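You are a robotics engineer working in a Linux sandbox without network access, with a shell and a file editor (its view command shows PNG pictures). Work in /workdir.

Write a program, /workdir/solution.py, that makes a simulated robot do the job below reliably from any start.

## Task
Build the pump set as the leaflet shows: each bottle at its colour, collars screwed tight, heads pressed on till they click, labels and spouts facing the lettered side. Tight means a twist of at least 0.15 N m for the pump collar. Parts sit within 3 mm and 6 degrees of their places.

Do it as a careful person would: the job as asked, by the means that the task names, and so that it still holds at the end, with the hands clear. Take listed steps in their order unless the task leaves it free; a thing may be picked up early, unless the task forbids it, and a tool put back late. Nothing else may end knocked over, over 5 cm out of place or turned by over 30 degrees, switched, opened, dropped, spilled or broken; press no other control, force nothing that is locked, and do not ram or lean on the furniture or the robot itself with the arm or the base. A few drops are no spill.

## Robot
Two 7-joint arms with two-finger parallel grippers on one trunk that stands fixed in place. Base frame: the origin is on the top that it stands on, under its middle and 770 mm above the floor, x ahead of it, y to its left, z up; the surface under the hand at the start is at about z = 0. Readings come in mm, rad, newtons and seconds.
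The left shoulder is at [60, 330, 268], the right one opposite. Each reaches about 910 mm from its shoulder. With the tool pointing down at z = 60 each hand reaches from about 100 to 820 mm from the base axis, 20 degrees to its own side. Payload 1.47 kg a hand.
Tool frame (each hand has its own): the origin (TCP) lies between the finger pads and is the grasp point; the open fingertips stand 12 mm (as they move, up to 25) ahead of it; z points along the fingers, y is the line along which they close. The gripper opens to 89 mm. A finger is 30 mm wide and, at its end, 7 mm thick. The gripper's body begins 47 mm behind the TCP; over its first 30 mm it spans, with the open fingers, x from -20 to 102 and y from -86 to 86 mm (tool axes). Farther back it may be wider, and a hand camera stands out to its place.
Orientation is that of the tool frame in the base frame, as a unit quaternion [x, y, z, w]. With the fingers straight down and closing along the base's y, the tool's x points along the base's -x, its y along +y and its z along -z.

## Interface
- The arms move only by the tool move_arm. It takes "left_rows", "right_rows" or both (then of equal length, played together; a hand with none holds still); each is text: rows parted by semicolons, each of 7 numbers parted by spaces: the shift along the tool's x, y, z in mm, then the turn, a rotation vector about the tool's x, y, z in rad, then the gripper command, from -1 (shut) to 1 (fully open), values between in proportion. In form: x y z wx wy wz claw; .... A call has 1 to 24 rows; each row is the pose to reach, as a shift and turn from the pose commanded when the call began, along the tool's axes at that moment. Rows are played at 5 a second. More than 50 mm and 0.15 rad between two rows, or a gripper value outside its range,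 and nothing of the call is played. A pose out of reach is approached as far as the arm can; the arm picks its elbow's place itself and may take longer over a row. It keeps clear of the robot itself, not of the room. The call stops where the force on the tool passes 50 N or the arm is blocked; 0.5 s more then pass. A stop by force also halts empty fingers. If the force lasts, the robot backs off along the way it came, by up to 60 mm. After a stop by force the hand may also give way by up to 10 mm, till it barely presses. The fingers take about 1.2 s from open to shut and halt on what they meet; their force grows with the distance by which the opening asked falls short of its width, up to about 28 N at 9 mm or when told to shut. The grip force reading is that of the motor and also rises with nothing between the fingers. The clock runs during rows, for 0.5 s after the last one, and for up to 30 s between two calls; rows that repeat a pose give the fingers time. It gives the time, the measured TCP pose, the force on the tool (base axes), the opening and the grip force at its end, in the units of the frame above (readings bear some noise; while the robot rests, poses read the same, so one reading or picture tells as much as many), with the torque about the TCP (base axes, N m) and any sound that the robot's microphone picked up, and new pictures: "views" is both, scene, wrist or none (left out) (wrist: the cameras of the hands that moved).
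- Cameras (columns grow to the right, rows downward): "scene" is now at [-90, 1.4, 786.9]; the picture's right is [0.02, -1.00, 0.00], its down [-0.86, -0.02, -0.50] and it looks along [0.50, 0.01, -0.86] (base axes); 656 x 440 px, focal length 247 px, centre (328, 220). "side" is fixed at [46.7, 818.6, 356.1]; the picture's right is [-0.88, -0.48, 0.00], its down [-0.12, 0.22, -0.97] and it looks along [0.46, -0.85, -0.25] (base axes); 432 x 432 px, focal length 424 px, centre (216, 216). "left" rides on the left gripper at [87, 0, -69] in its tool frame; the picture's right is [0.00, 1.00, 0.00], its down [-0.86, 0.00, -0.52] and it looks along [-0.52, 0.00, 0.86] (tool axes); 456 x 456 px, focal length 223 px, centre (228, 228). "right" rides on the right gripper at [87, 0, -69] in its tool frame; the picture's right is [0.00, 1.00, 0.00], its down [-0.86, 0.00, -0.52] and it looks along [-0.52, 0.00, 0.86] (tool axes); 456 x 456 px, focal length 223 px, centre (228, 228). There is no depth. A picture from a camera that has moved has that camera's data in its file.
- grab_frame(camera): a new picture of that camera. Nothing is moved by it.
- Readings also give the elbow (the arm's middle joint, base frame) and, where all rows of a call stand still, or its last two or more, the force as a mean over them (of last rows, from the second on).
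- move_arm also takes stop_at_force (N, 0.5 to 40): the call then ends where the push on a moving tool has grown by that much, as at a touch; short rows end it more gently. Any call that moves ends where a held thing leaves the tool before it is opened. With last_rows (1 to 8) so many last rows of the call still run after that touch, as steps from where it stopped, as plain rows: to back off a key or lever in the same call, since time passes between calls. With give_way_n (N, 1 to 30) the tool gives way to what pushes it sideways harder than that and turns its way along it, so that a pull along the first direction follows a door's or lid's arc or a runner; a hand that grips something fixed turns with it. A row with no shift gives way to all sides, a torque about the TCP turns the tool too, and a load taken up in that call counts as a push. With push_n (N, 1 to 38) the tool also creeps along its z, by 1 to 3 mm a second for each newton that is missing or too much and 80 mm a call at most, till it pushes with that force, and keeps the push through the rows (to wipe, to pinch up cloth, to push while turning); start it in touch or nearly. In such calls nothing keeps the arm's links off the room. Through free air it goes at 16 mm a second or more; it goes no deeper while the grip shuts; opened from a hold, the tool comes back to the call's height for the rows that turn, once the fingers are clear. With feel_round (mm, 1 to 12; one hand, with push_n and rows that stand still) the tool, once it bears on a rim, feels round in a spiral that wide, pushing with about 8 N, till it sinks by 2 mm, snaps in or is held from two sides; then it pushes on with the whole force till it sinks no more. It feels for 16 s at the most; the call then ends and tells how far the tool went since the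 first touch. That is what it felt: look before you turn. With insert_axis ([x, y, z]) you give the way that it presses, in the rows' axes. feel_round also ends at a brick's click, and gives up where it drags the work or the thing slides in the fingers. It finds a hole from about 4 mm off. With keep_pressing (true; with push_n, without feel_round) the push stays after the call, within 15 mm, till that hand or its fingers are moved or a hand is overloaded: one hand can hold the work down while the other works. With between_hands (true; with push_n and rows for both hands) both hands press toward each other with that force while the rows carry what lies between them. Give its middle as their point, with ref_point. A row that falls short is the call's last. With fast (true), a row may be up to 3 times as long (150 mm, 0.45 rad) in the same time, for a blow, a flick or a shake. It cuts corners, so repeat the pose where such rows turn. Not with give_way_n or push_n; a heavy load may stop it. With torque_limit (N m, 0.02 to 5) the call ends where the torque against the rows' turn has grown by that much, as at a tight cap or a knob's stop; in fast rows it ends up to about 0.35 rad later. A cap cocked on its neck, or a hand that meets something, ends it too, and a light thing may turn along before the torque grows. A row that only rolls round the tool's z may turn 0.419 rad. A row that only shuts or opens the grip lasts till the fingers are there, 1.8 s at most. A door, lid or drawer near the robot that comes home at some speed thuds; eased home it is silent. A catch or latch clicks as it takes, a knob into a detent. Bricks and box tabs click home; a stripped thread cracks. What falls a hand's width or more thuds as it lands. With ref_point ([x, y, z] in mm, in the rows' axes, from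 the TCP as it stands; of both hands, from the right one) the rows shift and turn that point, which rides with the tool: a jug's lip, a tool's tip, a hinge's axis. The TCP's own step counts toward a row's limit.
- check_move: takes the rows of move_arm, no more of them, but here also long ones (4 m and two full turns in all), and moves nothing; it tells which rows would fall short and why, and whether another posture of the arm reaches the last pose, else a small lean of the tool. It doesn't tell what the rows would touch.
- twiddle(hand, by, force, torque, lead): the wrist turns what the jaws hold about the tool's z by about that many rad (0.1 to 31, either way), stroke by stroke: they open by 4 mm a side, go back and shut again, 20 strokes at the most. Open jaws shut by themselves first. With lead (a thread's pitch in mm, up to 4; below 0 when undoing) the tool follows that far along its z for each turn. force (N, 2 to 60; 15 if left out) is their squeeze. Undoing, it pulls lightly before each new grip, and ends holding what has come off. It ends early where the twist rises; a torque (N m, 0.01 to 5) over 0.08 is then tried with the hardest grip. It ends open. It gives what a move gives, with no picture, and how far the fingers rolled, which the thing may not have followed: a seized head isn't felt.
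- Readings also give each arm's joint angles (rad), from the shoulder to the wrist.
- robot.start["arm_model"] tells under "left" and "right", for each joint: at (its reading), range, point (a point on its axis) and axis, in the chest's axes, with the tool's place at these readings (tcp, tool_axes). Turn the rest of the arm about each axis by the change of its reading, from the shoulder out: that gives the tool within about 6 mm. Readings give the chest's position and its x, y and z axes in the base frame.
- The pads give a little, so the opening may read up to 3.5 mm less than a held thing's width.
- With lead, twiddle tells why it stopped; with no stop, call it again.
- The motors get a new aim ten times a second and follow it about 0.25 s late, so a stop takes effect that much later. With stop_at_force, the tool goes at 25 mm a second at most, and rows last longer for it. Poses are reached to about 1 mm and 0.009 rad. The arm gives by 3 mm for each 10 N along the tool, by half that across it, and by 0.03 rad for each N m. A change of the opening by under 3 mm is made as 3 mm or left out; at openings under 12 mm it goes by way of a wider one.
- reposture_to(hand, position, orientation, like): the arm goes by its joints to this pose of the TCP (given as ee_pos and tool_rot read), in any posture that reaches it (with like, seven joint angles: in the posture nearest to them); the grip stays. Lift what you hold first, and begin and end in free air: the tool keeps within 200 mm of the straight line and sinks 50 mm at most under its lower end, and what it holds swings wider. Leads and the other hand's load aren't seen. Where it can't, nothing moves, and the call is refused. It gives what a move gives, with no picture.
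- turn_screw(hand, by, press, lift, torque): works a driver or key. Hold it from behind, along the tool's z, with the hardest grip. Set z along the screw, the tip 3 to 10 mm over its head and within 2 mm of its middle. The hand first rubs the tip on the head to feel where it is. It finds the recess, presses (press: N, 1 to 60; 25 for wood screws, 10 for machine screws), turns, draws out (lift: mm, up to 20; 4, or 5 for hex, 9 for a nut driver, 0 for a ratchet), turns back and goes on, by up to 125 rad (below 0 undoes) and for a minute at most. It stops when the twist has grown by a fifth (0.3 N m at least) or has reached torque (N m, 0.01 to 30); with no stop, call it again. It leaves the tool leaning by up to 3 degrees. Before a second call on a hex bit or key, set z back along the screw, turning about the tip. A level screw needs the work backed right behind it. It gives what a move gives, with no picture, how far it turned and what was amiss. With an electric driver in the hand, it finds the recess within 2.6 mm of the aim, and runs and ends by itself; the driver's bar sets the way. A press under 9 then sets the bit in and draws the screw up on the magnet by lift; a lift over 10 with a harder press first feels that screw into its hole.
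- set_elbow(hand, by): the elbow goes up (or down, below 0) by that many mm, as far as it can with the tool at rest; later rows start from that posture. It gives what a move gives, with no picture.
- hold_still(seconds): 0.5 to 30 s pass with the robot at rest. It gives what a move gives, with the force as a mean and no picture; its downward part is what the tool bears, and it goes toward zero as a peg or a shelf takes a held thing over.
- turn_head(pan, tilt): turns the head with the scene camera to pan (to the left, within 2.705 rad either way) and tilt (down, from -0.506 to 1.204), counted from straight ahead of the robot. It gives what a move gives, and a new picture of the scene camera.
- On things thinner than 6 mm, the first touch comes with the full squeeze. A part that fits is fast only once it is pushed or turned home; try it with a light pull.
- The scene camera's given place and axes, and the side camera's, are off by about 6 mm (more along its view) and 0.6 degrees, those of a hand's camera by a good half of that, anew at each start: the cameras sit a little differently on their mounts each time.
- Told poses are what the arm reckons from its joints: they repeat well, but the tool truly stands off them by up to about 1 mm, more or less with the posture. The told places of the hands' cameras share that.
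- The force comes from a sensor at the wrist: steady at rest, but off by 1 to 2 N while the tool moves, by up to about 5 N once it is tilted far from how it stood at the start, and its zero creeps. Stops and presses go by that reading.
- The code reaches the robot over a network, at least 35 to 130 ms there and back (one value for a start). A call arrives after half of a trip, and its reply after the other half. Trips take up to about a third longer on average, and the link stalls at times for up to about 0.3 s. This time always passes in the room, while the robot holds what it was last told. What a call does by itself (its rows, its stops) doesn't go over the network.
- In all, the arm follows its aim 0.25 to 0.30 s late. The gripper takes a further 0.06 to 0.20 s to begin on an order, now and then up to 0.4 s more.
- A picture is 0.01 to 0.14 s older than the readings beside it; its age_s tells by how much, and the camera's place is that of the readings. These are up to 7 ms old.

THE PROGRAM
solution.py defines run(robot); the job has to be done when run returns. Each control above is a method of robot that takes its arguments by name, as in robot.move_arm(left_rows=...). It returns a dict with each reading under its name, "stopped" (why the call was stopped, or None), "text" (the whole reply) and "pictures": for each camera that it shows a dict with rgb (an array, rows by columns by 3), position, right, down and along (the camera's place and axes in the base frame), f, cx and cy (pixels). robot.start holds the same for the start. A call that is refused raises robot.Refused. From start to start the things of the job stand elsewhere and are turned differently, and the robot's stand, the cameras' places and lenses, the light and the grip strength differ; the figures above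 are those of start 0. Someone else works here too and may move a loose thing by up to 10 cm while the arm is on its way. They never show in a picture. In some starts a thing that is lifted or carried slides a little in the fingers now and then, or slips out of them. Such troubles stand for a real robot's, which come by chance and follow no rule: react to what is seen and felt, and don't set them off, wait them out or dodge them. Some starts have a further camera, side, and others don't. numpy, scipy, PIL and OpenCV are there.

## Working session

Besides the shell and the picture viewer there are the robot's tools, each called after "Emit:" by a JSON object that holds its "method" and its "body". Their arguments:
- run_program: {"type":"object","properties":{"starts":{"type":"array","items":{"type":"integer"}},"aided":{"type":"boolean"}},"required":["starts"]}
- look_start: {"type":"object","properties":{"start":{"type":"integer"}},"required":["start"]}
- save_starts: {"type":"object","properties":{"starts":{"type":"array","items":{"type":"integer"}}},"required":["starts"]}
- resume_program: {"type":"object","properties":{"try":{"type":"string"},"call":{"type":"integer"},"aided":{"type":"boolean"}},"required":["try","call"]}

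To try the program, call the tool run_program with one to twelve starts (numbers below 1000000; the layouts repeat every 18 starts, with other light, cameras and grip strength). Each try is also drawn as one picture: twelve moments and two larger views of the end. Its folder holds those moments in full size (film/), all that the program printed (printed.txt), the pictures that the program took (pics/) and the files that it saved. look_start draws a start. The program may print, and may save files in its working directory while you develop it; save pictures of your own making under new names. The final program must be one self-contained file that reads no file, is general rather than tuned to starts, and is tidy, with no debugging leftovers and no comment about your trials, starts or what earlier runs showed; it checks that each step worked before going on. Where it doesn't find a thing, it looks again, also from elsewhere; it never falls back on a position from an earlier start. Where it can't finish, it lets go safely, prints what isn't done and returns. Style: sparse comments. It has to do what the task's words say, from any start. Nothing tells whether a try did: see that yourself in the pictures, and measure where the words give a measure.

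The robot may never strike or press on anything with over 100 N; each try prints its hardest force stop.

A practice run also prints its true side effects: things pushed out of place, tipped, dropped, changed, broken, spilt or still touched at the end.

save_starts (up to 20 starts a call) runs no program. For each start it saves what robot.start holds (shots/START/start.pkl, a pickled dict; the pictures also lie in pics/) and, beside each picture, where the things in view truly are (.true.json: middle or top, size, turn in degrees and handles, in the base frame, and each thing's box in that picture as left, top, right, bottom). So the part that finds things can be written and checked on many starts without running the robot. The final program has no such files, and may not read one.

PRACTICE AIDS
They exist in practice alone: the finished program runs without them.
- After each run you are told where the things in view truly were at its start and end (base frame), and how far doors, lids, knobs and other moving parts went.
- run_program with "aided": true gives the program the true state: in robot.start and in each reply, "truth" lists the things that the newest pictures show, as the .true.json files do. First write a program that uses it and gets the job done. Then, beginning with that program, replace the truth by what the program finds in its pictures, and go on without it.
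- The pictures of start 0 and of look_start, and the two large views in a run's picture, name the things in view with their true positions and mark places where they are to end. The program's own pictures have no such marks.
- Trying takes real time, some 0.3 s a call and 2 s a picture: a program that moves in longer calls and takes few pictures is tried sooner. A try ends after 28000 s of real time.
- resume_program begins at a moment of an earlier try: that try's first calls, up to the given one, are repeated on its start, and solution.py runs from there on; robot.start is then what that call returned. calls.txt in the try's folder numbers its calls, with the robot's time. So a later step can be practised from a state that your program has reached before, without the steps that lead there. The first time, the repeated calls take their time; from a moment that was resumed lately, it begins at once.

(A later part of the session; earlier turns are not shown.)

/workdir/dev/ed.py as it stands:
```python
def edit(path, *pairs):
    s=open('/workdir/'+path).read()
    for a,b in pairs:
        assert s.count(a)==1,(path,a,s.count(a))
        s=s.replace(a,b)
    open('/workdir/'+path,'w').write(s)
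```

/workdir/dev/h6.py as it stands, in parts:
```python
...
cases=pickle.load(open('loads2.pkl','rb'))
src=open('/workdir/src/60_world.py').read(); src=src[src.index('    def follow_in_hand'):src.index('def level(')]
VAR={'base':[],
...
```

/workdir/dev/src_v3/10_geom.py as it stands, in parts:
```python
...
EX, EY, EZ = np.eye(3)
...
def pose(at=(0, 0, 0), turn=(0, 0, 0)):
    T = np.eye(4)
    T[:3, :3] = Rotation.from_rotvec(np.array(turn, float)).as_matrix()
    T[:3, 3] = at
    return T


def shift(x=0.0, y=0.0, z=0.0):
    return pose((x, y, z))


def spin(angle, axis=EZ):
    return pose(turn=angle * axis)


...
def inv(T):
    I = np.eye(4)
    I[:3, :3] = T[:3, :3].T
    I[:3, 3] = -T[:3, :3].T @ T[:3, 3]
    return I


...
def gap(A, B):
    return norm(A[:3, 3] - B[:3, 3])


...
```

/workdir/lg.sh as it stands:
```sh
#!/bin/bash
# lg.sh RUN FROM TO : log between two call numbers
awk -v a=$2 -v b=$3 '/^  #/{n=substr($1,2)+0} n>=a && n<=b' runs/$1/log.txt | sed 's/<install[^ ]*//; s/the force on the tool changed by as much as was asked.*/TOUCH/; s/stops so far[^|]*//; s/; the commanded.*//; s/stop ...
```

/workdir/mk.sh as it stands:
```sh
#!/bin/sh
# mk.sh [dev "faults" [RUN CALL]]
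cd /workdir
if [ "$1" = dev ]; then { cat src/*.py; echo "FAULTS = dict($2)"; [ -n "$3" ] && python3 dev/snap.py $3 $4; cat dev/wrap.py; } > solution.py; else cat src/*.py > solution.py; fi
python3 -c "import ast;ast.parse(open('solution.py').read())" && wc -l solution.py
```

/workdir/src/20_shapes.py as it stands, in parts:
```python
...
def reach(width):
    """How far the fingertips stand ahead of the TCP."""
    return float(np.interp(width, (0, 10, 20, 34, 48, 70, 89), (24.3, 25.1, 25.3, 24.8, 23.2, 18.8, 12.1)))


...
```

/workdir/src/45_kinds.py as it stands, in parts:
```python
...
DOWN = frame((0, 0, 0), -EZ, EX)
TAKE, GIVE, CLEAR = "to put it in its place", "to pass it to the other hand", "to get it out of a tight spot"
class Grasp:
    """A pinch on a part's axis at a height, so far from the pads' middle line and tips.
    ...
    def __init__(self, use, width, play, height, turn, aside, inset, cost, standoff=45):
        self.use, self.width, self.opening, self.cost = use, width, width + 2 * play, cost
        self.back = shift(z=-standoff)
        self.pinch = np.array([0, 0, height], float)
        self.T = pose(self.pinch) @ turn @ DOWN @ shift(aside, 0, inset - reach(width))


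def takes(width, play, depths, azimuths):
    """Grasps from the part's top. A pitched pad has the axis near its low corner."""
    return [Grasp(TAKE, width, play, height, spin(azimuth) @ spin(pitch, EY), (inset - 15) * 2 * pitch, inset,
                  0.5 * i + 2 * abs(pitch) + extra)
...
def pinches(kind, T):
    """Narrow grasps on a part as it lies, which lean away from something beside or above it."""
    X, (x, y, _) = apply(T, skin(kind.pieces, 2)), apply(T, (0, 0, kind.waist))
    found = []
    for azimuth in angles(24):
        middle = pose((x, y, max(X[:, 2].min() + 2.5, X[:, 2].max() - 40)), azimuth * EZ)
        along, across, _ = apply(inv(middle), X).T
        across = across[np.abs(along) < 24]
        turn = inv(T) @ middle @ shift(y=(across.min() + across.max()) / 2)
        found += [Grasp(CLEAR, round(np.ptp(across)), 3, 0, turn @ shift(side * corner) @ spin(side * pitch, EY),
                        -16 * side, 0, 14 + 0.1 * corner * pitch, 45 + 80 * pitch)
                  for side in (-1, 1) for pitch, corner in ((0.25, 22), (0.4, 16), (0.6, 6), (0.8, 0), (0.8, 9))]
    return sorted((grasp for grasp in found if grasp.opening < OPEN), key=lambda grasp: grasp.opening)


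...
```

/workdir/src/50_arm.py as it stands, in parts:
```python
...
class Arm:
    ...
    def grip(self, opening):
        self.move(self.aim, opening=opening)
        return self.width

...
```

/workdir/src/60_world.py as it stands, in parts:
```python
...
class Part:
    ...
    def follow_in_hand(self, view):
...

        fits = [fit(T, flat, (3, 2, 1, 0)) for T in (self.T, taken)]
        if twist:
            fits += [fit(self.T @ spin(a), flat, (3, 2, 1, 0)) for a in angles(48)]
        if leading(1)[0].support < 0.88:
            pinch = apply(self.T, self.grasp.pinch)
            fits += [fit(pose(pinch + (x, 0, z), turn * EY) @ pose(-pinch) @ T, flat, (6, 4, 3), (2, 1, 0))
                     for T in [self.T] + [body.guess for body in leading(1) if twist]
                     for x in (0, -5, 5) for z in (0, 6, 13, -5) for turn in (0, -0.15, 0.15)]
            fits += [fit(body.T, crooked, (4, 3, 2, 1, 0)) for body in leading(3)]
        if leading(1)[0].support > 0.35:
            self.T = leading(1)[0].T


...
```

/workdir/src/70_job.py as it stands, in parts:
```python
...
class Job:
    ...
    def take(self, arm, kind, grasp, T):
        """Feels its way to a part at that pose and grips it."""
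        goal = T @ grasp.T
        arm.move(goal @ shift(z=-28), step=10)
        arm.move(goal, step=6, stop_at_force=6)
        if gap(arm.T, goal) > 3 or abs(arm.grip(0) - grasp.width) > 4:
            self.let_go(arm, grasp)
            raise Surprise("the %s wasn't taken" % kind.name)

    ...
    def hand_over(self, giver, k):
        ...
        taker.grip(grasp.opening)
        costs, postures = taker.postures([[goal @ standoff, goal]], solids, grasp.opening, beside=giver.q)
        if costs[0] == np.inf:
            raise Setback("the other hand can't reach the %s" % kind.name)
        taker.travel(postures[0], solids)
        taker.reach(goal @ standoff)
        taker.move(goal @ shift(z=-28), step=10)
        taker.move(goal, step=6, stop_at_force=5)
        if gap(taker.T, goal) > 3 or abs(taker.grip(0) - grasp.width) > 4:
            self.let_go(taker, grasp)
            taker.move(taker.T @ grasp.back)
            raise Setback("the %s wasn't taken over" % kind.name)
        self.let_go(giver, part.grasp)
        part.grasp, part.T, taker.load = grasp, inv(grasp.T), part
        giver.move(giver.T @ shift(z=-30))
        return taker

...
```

```bash
cd /workdir; ./lg.sh 035_start99 82 112 170 | grep -v "shot\|collar\|pump\|head"; ./lg.sh 035_start101 240 259 170 | grep -v "shot\|repo\|peek<\|collar\|pump\|head"
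```

```text
  #83 [142.3] l repo swing<travel<go<peek<survey p[331.2, 436.1, 330.1] w48.0 F[0, 0, -1]  
  #84 [143.2] l mv peek<survey p[331.0, 436.1, 329.7] w48.0 F[0, 0, -1]  
  #86 [145.8] l repo swing<travel<park<go<peek<survey p[225.1, 474.3, 365.0] w21.5 F[0, 0, 0]  heard: thud | stopped (left hand): the held thing left the tool
  #87 [148.2] l repo swing<travel<park<go<peek<survey p[330.9, 436.0, 328.8] w0.0 F[0, 0, 0]  
!! Surprise ('the teal bottle slipped from the fingers',) swing<travel<park<go<peek<survey
  #88 [151.1] l repo swing<travel<park<go<peek<survey p[199.7, 475.1, 370.0] w0.0 F[0, 0, 0]  
  #89 [153.5] r repo swing<travel<go<peek<survey p[440.8, -243.5, 329.8] w88.8 F[0, 0, 1]  
  #90 [154.3] r mv peek<survey p[440.7, -243.9, 329.8] w88.8 F[0, 0, 1]  
  #92 [157.3] r repo swing<travel<go<peek<survey p[261.1, -84.2, 329.9] w88.8 F[0, 0, 0]  
  #93 [158.1] r mv peek<survey p[261.2, -84.1, 329.9] w88.8 F[0, 0, 0]  
  #95 [161.4] r repo swing<travel<go<peek<survey p[380.7, 16.1, 329.8] w88.8 F[0, 0, 1]  
  #96 [162.2] r mv peek<survey p[380.7, 16.0, 329.6] w88.8 F[0, 0, 0]  
 caddy [328.9 -22.7  19.6] err [-0.1 -0.7 -0.4] yaw -139.8/-140.0 tilt 0.0/0.0
  #98 [178.9] r repo swing<travel<go<peek<circle<survey p[385.4, 24.9, 225.8] w88.8 F[0, 0, 1]  
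  #99 [179.7] r mv peek<circle<survey p[385.7, 25.2, 217.9] w88.8 F[0, 0, 0]  
  #101 [180.7] r mv travel<go<peek<circle<survey p[385.5, 25.0, 225.9] w88.8 F[0, 0, 0]  
  #102 [183.3] r repo swing<travel<go<peek<circle<survey p[385.6, 25.4, 225.6] w88.8 F[0, 0, 0]  
  #103 [184.1] r mv peek<circle<survey p[385.9, 24.6, 217.9] w88.8 F[0, 0, 1]  
  #105 [185.2] r mv travel<go<peek<circle<survey p[385.6, 24.3, 226.5] w88.8 F[0, 0, 0]  
  #106 [187.8] r repo swing<travel<go<peek<circle<survey p[385.8, 24.5, 226.2] w88.8 F[0, 0, 0]  
  #107 [188.6] r mv peek<circle<survey p[385.0, 25.1, 218.8] w88.8 F[0, 0, 0]  
 on_seat teal bottle 0 sup 0.37 n 377 off [-2.4 -1.8 22.9] [384.5  25.6  90.5] err [ 154.5 -448.4   34.5] yaw -140.5/-159.0 tilt 3.0/0.0
survey: caddy [328.9 -22.7  -0.4] yaw -139.8 tilt 0.0 rack [ 367.7 -304.4   -0.6] yaw -89.3 tilt 0.0 
     purple bottle [490.5 274.1   7.7] yaw 57.5 tilt 0.0 True
     orange bottle [224.8 174.3  22.7] yaw -71.2 tilt 90.4 False
!! Surprise ('no teal bottle is in sight',) fetch
  #109 [190.7] l mv grip<survey p[199.8, 475.1, 369.8] w88.8 F[0, 0, 0]  
  #110 [191.6] r mv travel<park<go<peek<survey p[384.9, 24.7, 226.4] w88.8 F[0, 0, 0]  
  #111 [193.2] r repo swing<swing<travel<park<go<peek<su p[409.5, -325.7, 331.4] w88.8 F[1, 0, 1]  
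  #112 [195.0] r repo swing<swing<travel<park<go<peek<su p[199.7, -475.0, 369.6] w88.8 F[0, 0, 0]  
 examined orange bottle [ 396.4 -245.2   32.2] yaw 19.2 tilt 89.6
 plan orange bottle ('right', np.float64(14.8), 'to get it out of a tight spot', 'lean 14', array([ 0.61, -0.42,  0.01,  2.45, -0.27,  1.15, -1.36]))
  #250 [403.3] r mv travel<go<pick<fetch p[377.1, -192.5, 226.4] w88.8 F[0, 0, 0]  
 track orange bottle [ 378.2 -192.4   32.5] err [ 0.2 -0.4  0.5] yaw 18.9/19.0 tilt 89.2/90.0
  #253 [405.6] r mv reach<pick<fetch p[367.4, -178.0, 103.4] w62.0 F[-1, 0, 0]  
 track orange bottle [ 376.8 -192.5   32.3] err [-1.2 -0.5  0.3] yaw 19.1/19.0 tilt 89.5/90.0
  #255 [407.2] r mv take<pick<fetch p[369.9, -185.1, 67.3] w62.0 F[0, 0, 0]  
  #256 [408.9] r mv take<pick<fetch p[373.3, -191.0, 40.6] w62.0 F[-1, 0, 0] {'stop': 6} 
  #257 [410.3] r mv grip<take<pick<fetch p[373.3, -190.9, 40.7] w48.0 F[-1, 0, 0]  
  #258 [411.5] r mv grip<let_go<take<pick<fetch<instal p[373.3, -190.9, 40.7] w62.0 F[-1, 0, 0]  
  #259 [413.4] r mv let_go<take<pick<fetch p[365.0, -177.3, 103.4] w62.0 F[0, 0, 0]  
!! Surprise ("the orange bottle wasn't taken",) take<pick<fetch
```

```bash
cd /workdir/dev; export OMP_NUM_THREADS=1 OPENBLAS_NUM_THREADS=1; python3 - <<'E'
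from ed import edit
edit('src/45_kinds.py',
('''        self.T = pose(self.pinch) @ turn @ DOWN @ shift(aside, 0, inset - reach(width))
''','''        self.T = pose(self.pinch) @ turn @ DOWN @ shift(aside, 0, inset - reach(width))

    def holds(self, width):
        """Whether the shut fingers have the part as meant. One that is only cleared may turn in them."""
        return (4 if self.use is CLEAR else self.width - 4) < width < self.width + 4
'''),
('''        turn = inv(T) @ middle @ shift(y=(across.min() + across.max()) / 2)
        found += [Grasp(CLEAR, round(np.ptp(across)), 3, 0, turn @ shift(side * corner) @ spin(side * pitch, EY),
                        -16 * side, 0, 14 + 0.1 * corner * pitch, 45 + 80 * pitch)
''','''        turn, width = inv(T) @ middle @ shift(y=(across.min() + across.max()) / 2), round(np.ptp(across))
        found += [Grasp(CLEAR, width, 3, 0, turn @ shift(side * corner) @ spin(side * pitch, EY),
                        -16 * side, 0, 12 + 0.08 * width + 0.1 * corner * pitch, 45 + 80 * pitch)
'''))
edit('src/70_job.py',
('''        if gap(arm.T, goal) > 3 or abs(arm.grip(0) - grasp.width) > 4:''','''        if gap(arm.T, goal) > 3 or not grasp.holds(arm.grip(0)):'''),
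('''        if gap(taker.T, goal) > 3 or abs(taker.grip(0) - grasp.width) > 4:''','''        if gap(taker.T, goal) > 3 or not grasp.holds(taker.grip(0)):'''))
edit('src/60_world.py',('for z in (0, 6, 13, -5) for','for z in (0, 6, 13, 20, -5) for'))
E
python3 fake.py 4,11; cd ..; ./mk.sh dev "drop=2, label=0, spout=1, caddy=0"
```

```text
4 16s 260 tL0.5>0.4 pL0.1>0.2 oL2.4>0.3 dR0.5>0.1 dR0.1>0.3 dR0.1>0.4 cR0.2>0.2 cR0.6>0.4 cR0.9>0.7 hL1.0>0.5 hR2.6>0.4 hRx13.6 FAIL(the head lies awkwardly) hRg4.8>4.4>1.4
11 15s 261 tL0.1>0.1 pL0.1>0.4 oL2.3>1.1 dR0.5>0.4 dR0.1>0.4 dR0.1>0.5 cR1.2>0.6 cR0.6>0.5 cR4.1>1.1 hR2.1>0.6 hL1.1>0.2 hRx13.2 FAIL(the head lies awkwardly) hRg4.7>5.2>2.4
2014 solution.py
```

Emit:
{"method": "run_program", "body": {"starts": [101,106,107,93,97,100], "aided": true}}

```text
start 101: the program ran to its end; ended at 1082 s after 664 calls; force stops 0; side effects: none; picture: runs/036_start101/film.png
truly, at the start (base frame, mm): pump caddy middle [312.0, 114.0, 20.0], turned 178.0 degrees; teal pump bottle middle [385.0, 341.0, 64.0], turned 167.0 degrees; dip tube pump middle [475.0, -146.0, 81.0], turned -90.0 degrees; purple pump bottle middle [487.0, 293.0, 64.0], turned 35.0 degrees; dip tube pump middle [475.0, -208.0, 81.0], turned -90.0 degrees; orange pump bottle middle [273.0, 276.0, 64.0], turned -27.0 degrees; dip tube pump middle [476.0, -270.0, 81.0], turned -90.0 degrees; pump collar middle [403.0, -110.0, 18.0], turned -122.0 degrees; pump head middle [236.0, -115.0, 8.0], turned -124.0 degrees; pump collar middle [429.0, -215.0, 18.0], turned 119.0 degrees; pump head middle [275.0, -180.0, 19.0], turned 76.0 degrees; pump collar middle [340.0, -267.0, 18.0], turned 3.0 degrees; pump head middle [273.0, -314.0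, 19.0], turned 81.0 degrees; pump parts rack middle [385.0, -208.0, 56.0], turned -90.0 degrees; leaflet middle [669.0, 166.0, 133.0], turned -80.0 degrees; hair roller middle [350.0, -554.0, 133.0], turned 180.0 degrees
truly, at the end (base frame, mm): pump caddy middle [312.0, 114.0, 20.0], turned 178.0 degrees; teal pump bottle middle [386.0, 111.0, 68.0], turned 178.0 degrees; dip tube pump middle [386.0, 111.0, 93.0], turned -30.0 degrees; purple pump bottle middle [312.0, 114.0, 68.0], turned 175.0 degrees; dip tube pump middle [312.0, 115.0, 93.0], turned -18.0 degrees; orange pump bottle middle [239.0, 116.0, 68.0], turned 178.0 degrees; dip tube pump middle [238.0, 116.0, 93.0], turned -63.0 degrees; pump collar middle [386.0, 111.0, 120.0], turned 164.0 degrees; pump head middle [238.0, 130.0, 160.0], turned 178.0 degrees; pump collar middle [239.0, 116.0, 120.0], turned -174.0 degrees; pump head middle [386.0, 125.0, 160.0], turned 179.0 degrees; pump collar middle [312.0, 114.0, 120.0], turned 72.0 degrees; pump head middle [313.0, 128.0, 160.0], turned 177.0 degrees; sand satin eyeshadow palette lid middle [265.0, -634.0, 205.0], turned to -0.0 degrees (shut 0.0, open 115.0); sand satin eyeshadow palette middle [265.0, -634.0, 197.0], turned -90.0 degrees; hair roller middle [250.0, -554.0, 133.0], turned 180.0 degrees
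truly, parts that move: sand satin eyeshadow palette lid turns from 0 (shut) to 115 (open) degrees: -0 at the start, -0 to -0 on the way, -0 at the end
** drop teal bottle [384. 341. 290.]
[128] the teal bottle slipped from the fingers
** drop pump [ 474. -208.  326.]
[363] the pump slipped from the fingers
[766] the head isn't where it was seen
** askew [np.float64(0.15)]
[989] the head lies awkwardly
The pump set is built.

start 106: the program ran to its end; ended at 2405 s after 1339 calls; force stops 0; side effects: none; picture: runs/036_start106/film.png
truly, at the start (base frame, mm): pump caddy middle [309.0, 163.0, 20.0], turned -122.0 degrees; teal pump bottle middle [403.0, 434.0, 64.0], turned -45.0 degrees; dip tube pump middle [486.0, -64.0, 81.0], turned -90.0 degrees; purple pump bottle middle [471.0, 321.0, 61.0], turned -133.0 degrees; dip tube pump middle [486.0, -126.0, 81.0], turned -90.0 degrees; orange pump bottle middle [258.0, 357.0, 64.0], turned 164.0 degrees; dip tube pump middle [485.0, -188.0, 81.0], turned -90.0 degrees; pump collar middle [379.0, -45.0, 18.0], turned 103.0 degrees; pump head middle [298.0, -47.0, 19.0], turned 25.0 degrees; pump collar middle [427.0, -130.0, 18.0], turned -138.0 degrees; pump head middle [312.0, -124.0, 19.0], turned -90.0 degrees; pump collar middle [429.0, -238.0, 16.0], turned 103.0 degrees; pump head middle [325.0, -211.0, 19.0], turned 159.0 degrees; pump parts rack middle [396.0, -125.0, 56.0], turned -90.0 degrees; hair roller middle [350.0, -504.0, 133.0], turned 180.0 degrees; hair roller middle [300.0, -504.0, 133.0], turned 180.0 degrees
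truly, at the end (base frame, mm): pump caddy middle [309.0, 163.0, 20.0], turned -122.0 degrees; teal pump bottle middle [347.0, 226.0, 68.0], turned -121.0 degrees; dip tube pump middle [347.0, 225.0, 93.0], turned -1.0 degrees; purple pump bottle middle [308.0, 162.0, 68.0], turned -121.0 degrees; dip tube pump middle [308.0, 163.0, 93.0], turned -1.0 degrees; orange pump bottle middle [270.0, 100.0, 68.0], turned -122.0 degrees; dip tube pump middle [270.0, 100.0, 93.0], turned -62.0 degrees; pump collar middle [347.0, 226.0, 120.0], turned 85.0 degrees; pump head middle [298.0, -46.0, 19.0], turned 25.0 degrees; pump collar middle [477.0, -189.0, 18.0], turned -128.0 degrees; pump head middle [312.0, -124.0, 19.0], turned -91.0 degrees; pump collar middle [428.0, -238.0, 16.0], turned 104.0 degrees; pump head middle [324.0, -211.0, 19.0], turned 159.0 degrees; sand satin eyeshadow palette lid middle [265.0, -584.0, 205.0], turned to -0.0 degrees (shut 0.0, open 115.0); sand satin eyeshadow palette middle [265.0, -584.0, 197.0], turned -90.0 degrees; striped box lid middle [305.0, -665.0, 377.0], turned -115.0 degrees
truly, parts that move: sand satin eyeshadow palette lid turns from 0 (shut) to 115 (open) degrees: -0 at the start, -0 to -0 on the way, -0 at the end; white drawer unit top drawer slides from 0 (shut) to 250 (open) mm: -0 at the start, -0 to -0 on the way, -0 at the end
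** drop purple bottle [309. 164. 140.]
[192] the left hand doesn't get where it should
[276] the purple bottle has turned in the fingers
** drop purple bottle [441.  87. 291.]
[374] the purple bottle slipped from the fingers
[722] the collar has moved
[862] the collar isn't where it was seen
[995] no collar is within reach
[1125] no collar is within reach
[1259] no collar is within reach
[1384] no collar is within reach
[1512] no collar is within reach
[1652] the collar isn't where it was seen
[1777] no collar is within reach
[1873] no collar is within reach
[2002] no collar is within reach
[2137] the collar isn't where it was seen
[2275] no collar is within reach
[2398] no collar is within reach
Gave up: no collar is within reach.
Not done: the collar of the purple bottle; tightening the purple bottle's collar; the collar of the orange bottle; tightening the orange bottle's collar; the head of the teal bottle; the head of the purple bottle; the head of the orange bottle; the check of the teal bottle's spout; the check of the purple bottle's spout; the check of the orange bottle's spout.

start 107: the program ran to its end; ended at 822 s after 508 calls; force stops 0; side effects: none; picture: runs/036_start107/film.png
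truly, at the start (base frame, mm): pump caddy middle [290.0, 139.0, 20.0], turned 37.0 degrees; teal pump bottle middle [324.0, 348.0, 64.0], turned 8.0 degrees; dip tube pump middle [401.0, -100.0, 81.0], turned -88.0 degrees; purple pump bottle middle [415.0, 377.0, 64.0], turned 98.0 degrees; dip tube pump middle [403.0, -162.0, 81.0], turned -88.0 degrees; orange pump bottle middle [177.0, 477.0, 24.0], turned -147.0 degrees; dip tube pump middle [404.0, -224.0, 81.0], turned -88.0 degrees; pump collar middle [316.0, -102.0, 18.0], turned -88.0 degrees; pump head middle [220.0, -80.0, 19.0], turned 142.0 degrees; pump collar middle [318.0, -164.0, 18.0], turned -88.0 degrees; pump head middle [233.0, -147.0, 19.0], turned 78.0 degrees; pump collar middle [333.0, -242.0, 18.0], turned -16.0 degrees; pump head middle [263.0, -234.0, 19.0], turned 169.0 degrees; pump parts rack middle [313.0, -164.0, 56.0], turned -88.0 degrees; leaflet middle [609.0, 208.0, 133.0], turned -100.0 degrees; hair roller middle [300.0, -504.0, 133.0], turned 180.0 degrees
truly, at the end (base frame, mm): pump caddy middle [290.0, 139.0, 20.0], turned 37.0 degrees; teal pump bottle middle [230.0, 95.0, 68.0], turned 34.0 degrees; dip tube pump middle [231.0, 94.0, 93.0], turned -85.0 degrees; purple pump bottle middle [290.0, 139.0, 68.0], turned 37.0 degrees; dip tube pump middle [290.0, 139.0, 93.0], turned 6.0 degrees; orange pump bottle middle [350.0, 183.0, 68.0], turned 37.0 degrees; dip tube pump middle [351.0, 183.0, 93.0], turned -23.0 degrees; pump collar middle [290.0, 139.0, 120.0], turned -129.0 degrees; pump head middle [359.0, 172.0, 161.0], turned 37.0 degrees; pump collar middle [230.0, 95.0, 120.0], turned -132.0 degrees; pump head middle [298.0, 128.0, 160.0], turned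 36.0 degrees; pump collar middle [350.0, 183.0, 120.0], turned -82.0 degrees; pump head middle [239.0, 83.0, 161.0], turned 37.0 degrees; striped box lid middle [255.0, -665.0, 377.0], turned -115.0 degrees; sand satin eyeshadow palette lid middle [215.0, -584.0, 205.0], turned to -0.0 degrees (shut 0.0, open 115.0); sand satin eyeshadow palette middle [215.0, -584.0, 197.0], turned -90.0 degrees
truly, parts that move: sand satin eyeshadow palette lid turns from 0 (shut) to 115 (open) degrees: -0 at the start, -0 to -0 on the way, -0 at the end; white drawer unit top drawer slides from 0 (shut) to 250 (open) mm: -0 at the start, -0 to -0 on the way, -0 at the end
** drop head [212. -92.  63.]
[600] the head slipped from the fingers
** askew [np.float64(2.5)]
The pump set is built.

start 93: the program ran to its end; ended at 1092 s after 656 calls; force stops 0; side effects: none; picture: runs/036_start93/film.png
truly, at the start (base frame, mm): pump caddy middle [276.0, 51.0, 20.0], turned 38.0 degrees; teal pump bottle middle [314.0, 329.0, 64.0], turned 24.0 degrees; dip tube pump middle [411.0, -177.0, 81.0], turned -85.0 degrees; purple pump bottle middle [440.0, 299.0, 64.0], turned -111.0 degrees; dip tube pump middle [417.0, -239.0, 81.0], turned -85.0 degrees; orange pump bottle middle [197.0, 219.0, 61.0], turned 131.0 degrees; dip tube pump middle [423.0, -301.0, 81.0], turned -85.0 degrees; pump collar middle [360.0, -172.0, 18.0], turned 122.0 degrees; pump head middle [190.0, -164.0, 19.0], turned -129.0 degrees; pump collar middle [337.0, -266.0, 18.0], turned -19.0 degrees; pump head middle [282.0, -235.0, 19.0], turned 1.0 degrees; pump collar middle [329.0, -362.0, 15.0], turned 145.0 degrees; pump head middle [229.0, -333.0, 19.0], turned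 -127.0 degrees; hair roller middle [300.0, -604.0, 133.0], turned -180.0 degrees; pump parts rack middle [328.0, -248.0, 56.0], turned -85.0 degrees; hair roller middle [250.0, -604.0, 133.0], turned -180.0 degrees
truly, at the end (base frame, mm): pump caddy middle [276.0, 51.0, 20.0], turned 38.0 degrees; teal pump bottle middle [218.0, 6.0, 68.0], turned 40.0 degrees; dip tube pump middle [218.0, 6.0, 93.0], turned -20.0 degrees; purple pump bottle middle [277.0, 51.0, 68.0], turned 38.0 degrees; dip tube pump middle [277.0, 51.0, 93.0], turned -22.0 degrees; orange pump bottle middle [335.0, 97.0, 68.0], turned 38.0 degrees; dip tube pump middle [336.0, 97.0, 93.0], turned 164.0 degrees; pump collar middle [277.0, 51.0, 120.0], turned -150.0 degrees; pump head middle [285.0, 41.0, 161.0], turned 38.0 degrees; pump collar middle [218.0, 6.0, 120.0], turned -61.0 degrees; pump head middle [344.0, 86.0, 161.0], turned 38.0 degrees; pump collar middle [335.0, 97.0, 120.0], turned 176.0 degrees; pump head middle [227.0, -5.0, 160.0], turned 37.0 degrees; sand satin eyeshadow palette lid middle [215.0, -684.0, 205.0], turned to -0.0 degrees (shut 0.0, open 115.0); hair roller middle [200.0, -604.0, 133.0], turned -180.0 degrees; sand satin eyeshadow palette middle [215.0, -684.0, 197.0], turned -90.0 degrees
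truly, parts that move: sand satin eyeshadow palette lid turns from 0 (shut) to 115 (open) degrees: -0 at the start, -0 to -0 on the way, -0 at the end
** drop orange bottle [334.  96. 290.]
[224] the orange bottle slipped from the fingers
** drop pump [ 423. -300.  162.]
[401] the pump has turned in the fingers
[815] the head has moved
The pump set is built.

start 97: the program ran to its end; ended at 1202 s after 735 calls; force stops 0; side effects: none; picture: runs/036_start97/film.png
truly, at the start (base frame, mm): pump caddy middle [341.0, 119.0, 20.0], turned -12.0 degrees; teal pump bottle middle [314.0, 377.0, 64.0], turned 25.0 degrees; dip tube pump middle [391.0, -137.0, 81.0], turned -86.0 degrees; purple pump bottle middle [516.0, 415.0, 24.0], turned 29.0 degrees; dip tube pump middle [396.0, -199.0, 81.0], turned -86.0 degrees; orange pump bottle middle [188.0, 361.0, 64.0], turned 71.0 degrees; dip tube pump middle [400.0, -260.0, 81.0], turned -86.0 degrees; pump collar middle [335.0, -109.0, 18.0], turned -118.0 degrees; pump head middle [201.0, -47.0, 11.0], turned -79.0 degrees; pump collar middle [285.0, -223.0, 18.0], turned 38.0 degrees; pump head middle [206.0, -205.0, 19.0], turned 66.0 degrees; pump collar middle [289.0, -310.0, 18.0], turned 112.0 degrees; pump head middle [212.0, -322.0, 19.0], turned -6.0 degrees; pump parts rack middle [306.0, -205.0, 56.0], turned -86.0 degrees; leaflet middle [637.0, 153.0, 133.0], turned -81.0 degrees; bottle board middle [320.0, 341.0, 4.0], turned -83.0 degrees
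truly, at the end (base frame, mm): pump caddy middle [341.0, 119.0, 20.0], turned -13.0 degrees; teal pump bottle middle [269.0, 135.0, 68.0], turned -14.0 degrees; dip tube pump middle [269.0, 135.0, 93.0], turned 20.0 degrees; purple pump bottle middle [341.0, 119.0, 68.0], turned -12.0 degrees; dip tube pump middle [341.0, 119.0, 93.0], turned -133.0 degrees; orange pump bottle middle [414.0, 102.0, 68.0], turned -13.0 degrees; dip tube pump middle [414.0, 103.0, 93.0], turned 17.0 degrees; pump collar middle [269.0, 135.0, 120.0], turned 128.0 degrees; pump head middle [411.0, 90.0, 160.0], turned -13.0 degrees; pump collar middle [341.0, 119.0, 120.0], turned 44.0 degrees; pump head middle [266.0, 122.0, 161.0], turned -13.0 degrees; pump collar middle [414.0, 102.0, 120.0], turned 86.0 degrees; pump head middle [337.0, 106.0, 160.0], turned -14.0 degrees; sand satin eyeshadow palette lid middle [215.0, -634.0, 205.0], turned to -0.0 degrees (shut 0.0, open 115.0); sand satin eyeshadow palette middle [215.0, -634.0, 197.0], turned -90.0 degrees; hair roller middle [200.0, -554.0, 133.0], turned 180.0 degrees
truly, parts that move: sand satin eyeshadow palette lid turns from 0 (shut) to 115 (open) degrees: -0 at the start, -0 to -0 on the way, -0 at the end; white drawer unit top drawer slides from 0 (shut) to 250 (open) mm: -0 at the start, -0 to -0 on the way, -0 at the end
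[131] the teal bottle slipped from the fingers
[340] the purple bottle lies awkwardly
** drop purple bottle [303. -16. 236.]
[394] the purple bottle slipped from the fingers
** drop pump [ 392. -135.  326.]
[610] the pump slipped from the fingers
** askew [np.float64(0.5)]
The pump set is built.

start 100: the program ran to its end; ended at 912 s after 541 calls; force stops 0; side effects: none; picture: runs/036_start100/film.png
truly, at the start (base frame, mm): pump caddy middle [339.0, 101.0, 20.0], turned 67.0 degrees; teal pump bottle middle [333.0, 368.0, 64.0], turned 86.0 degrees; dip tube pump middle [455.0, -138.0, 81.0], turned -90.0 degrees; purple pump bottle middle [475.0, 324.0, 64.0], turned -57.0 degrees; dip tube pump middle [455.0, -200.0, 81.0], turned -90.0 degrees; orange pump bottle middle [229.0, 385.0, 64.0], turned -14.0 degrees; dip tube pump middle [455.0, -262.0, 81.0], turned -90.0 degrees; pump collar middle [363.0, -86.0, 15.0], turned 45.0 degrees; pump head middle [255.0, -103.0, 19.0], turned 179.0 degrees; pump collar middle [390.0, -182.0, 18.0], turned -2.0 degrees; pump head middle [253.0, -189.0, 19.0], turned 117.0 degrees; pump collar middle [399.0, -269.0, 18.0], turned -11.0 degrees; pump head middle [196.0, -335.0, 11.0], turned 39.0 degrees; pump parts rack middle [365.0, -200.0, 56.0], turned -90.0 degrees; leaflet middle [659.0, 160.0, 133.0], turned -94.0 degrees; bottle board middle [349.0, 350.0, 4.0], turned -93.0 degrees
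truly, at the end (base frame, mm): pump caddy middle [339.0, 101.0, 20.0], turned 67.0 degrees; teal pump bottle middle [310.0, 33.0, 68.0], turned 67.0 degrees; dip tube pump middle [310.0, 33.0, 93.0], turned -143.0 degrees; purple pump bottle middle [339.0, 101.0, 68.0], turned 64.0 degrees; dip tube pump middle [339.0, 101.0, 93.0], turned -27.0 degrees; orange pump bottle middle [369.0, 168.0, 68.0], turned 67.0 degrees; dip tube pump middle [370.0, 169.0, 93.0], turned -53.0 degrees; pump collar middle [369.0, 168.0, 120.0], turned -26.0 degrees; pump head middle [382.0, 163.0, 160.0], turned 66.0 degrees; pump collar middle [310.0, 33.0, 120.0], turned -14.0 degrees; pump head middle [323.0, 28.0, 160.0], turned 67.0 degrees; pump collar middle [339.0, 101.0, 120.0], turned -57.0 degrees; pump head middle [351.0, 96.0, 162.0], turned 67.0 degrees; sand satin eyeshadow palette lid middle [265.0, -634.0, 205.0], turned to -0.0 degrees (shut 0.0, open 115.0); sand satin eyeshadow palette middle [265.0, -634.0, 197.0], turned -90.0 degrees; hair roller middle [250.0, -554.0, 133.0], turned -180.0 degrees
truly, parts that move: sand satin eyeshadow palette lid turns from 0 (shut) to 115 (open) degrees: -0 at the start, -0 to -0 on the way, -0 at the end
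** drop orange bottle [229. 385. 118.]
** drop collar [339. 101. 198.]
[426] the collar slipped from the fingers
** askew [np.float64(0.5)]
[795] no head is in sight
The pump set is built.
```

```bash
cd /workdir; ls; ls runs | tail -12; awk '/^  #/{n=$1} /^!!|^\*\*/{print n,$0}' runs/036_start106/log.txt; wc -l src/*
```

```text
dev
lg.sh
mk.sh
pics
runs
shots
solution.py
src
start0
035_start101
035_start102
035_start104
035_start92
035_start98
035_start99
036_start100
036_start101
036_start106
036_start107
036_start93
036_start97
#104 ** injected drop of purple bottle [309. 164. 140.]
#108 !! Surprise ("the left hand doesn't get where it should",) reach<insert<install
#156 !! Surprise ('the purple bottle has turned in the fingers',) check_load<insert<install
#207 ** injected drop of purple bottle [441.  87. 291.]
#210 !! Surprise ('the purple bottle slipped from the fingers',) swing<travel<go<insert<install
#414 !! Surprise ('the collar has moved',) track<pick<fetch<install
#484 !! Surprise ("the collar isn't where it was seen",) examine<fetch<install
#557 !! Surprise ('no collar is within reach',) fetch<install
#628 !! Surprise ('no collar is within reach',) fetch<install
#701 !! Surprise ('no collar is within reach',) fetch<install
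#775 !! Surprise ('no collar is within reach',) fetch<install
#846 !! Surprise ('no collar is within reach',) fetch<install
#916 !! Surprise ("the collar isn't where it was seen",) examine<fetch<install
#987 !! Surprise ('no collar is within reach',) fetch<install
#1043 !! Surprise ('no collar is within reach',) fetch<install
#1116 !! Surprise ('no collar is within reach',) fetch<install
#1192 !! Surprise ("the collar isn't where it was seen",) examine<fetch<install
#1262 !! Surprise ('no collar is within reach',) fetch<install
#1336 !! Surprise ('no collar is within reach',) fetch<install
  149 src/10_geom.py
   89 src/20_shapes.py
  213 src/30_fit.py
  203 src/40_find.py
  121 src/45_kinds.py
  345 src/50_arm.py
  220 src/60_world.py
  535 src/70_job.py
 1875 total
```

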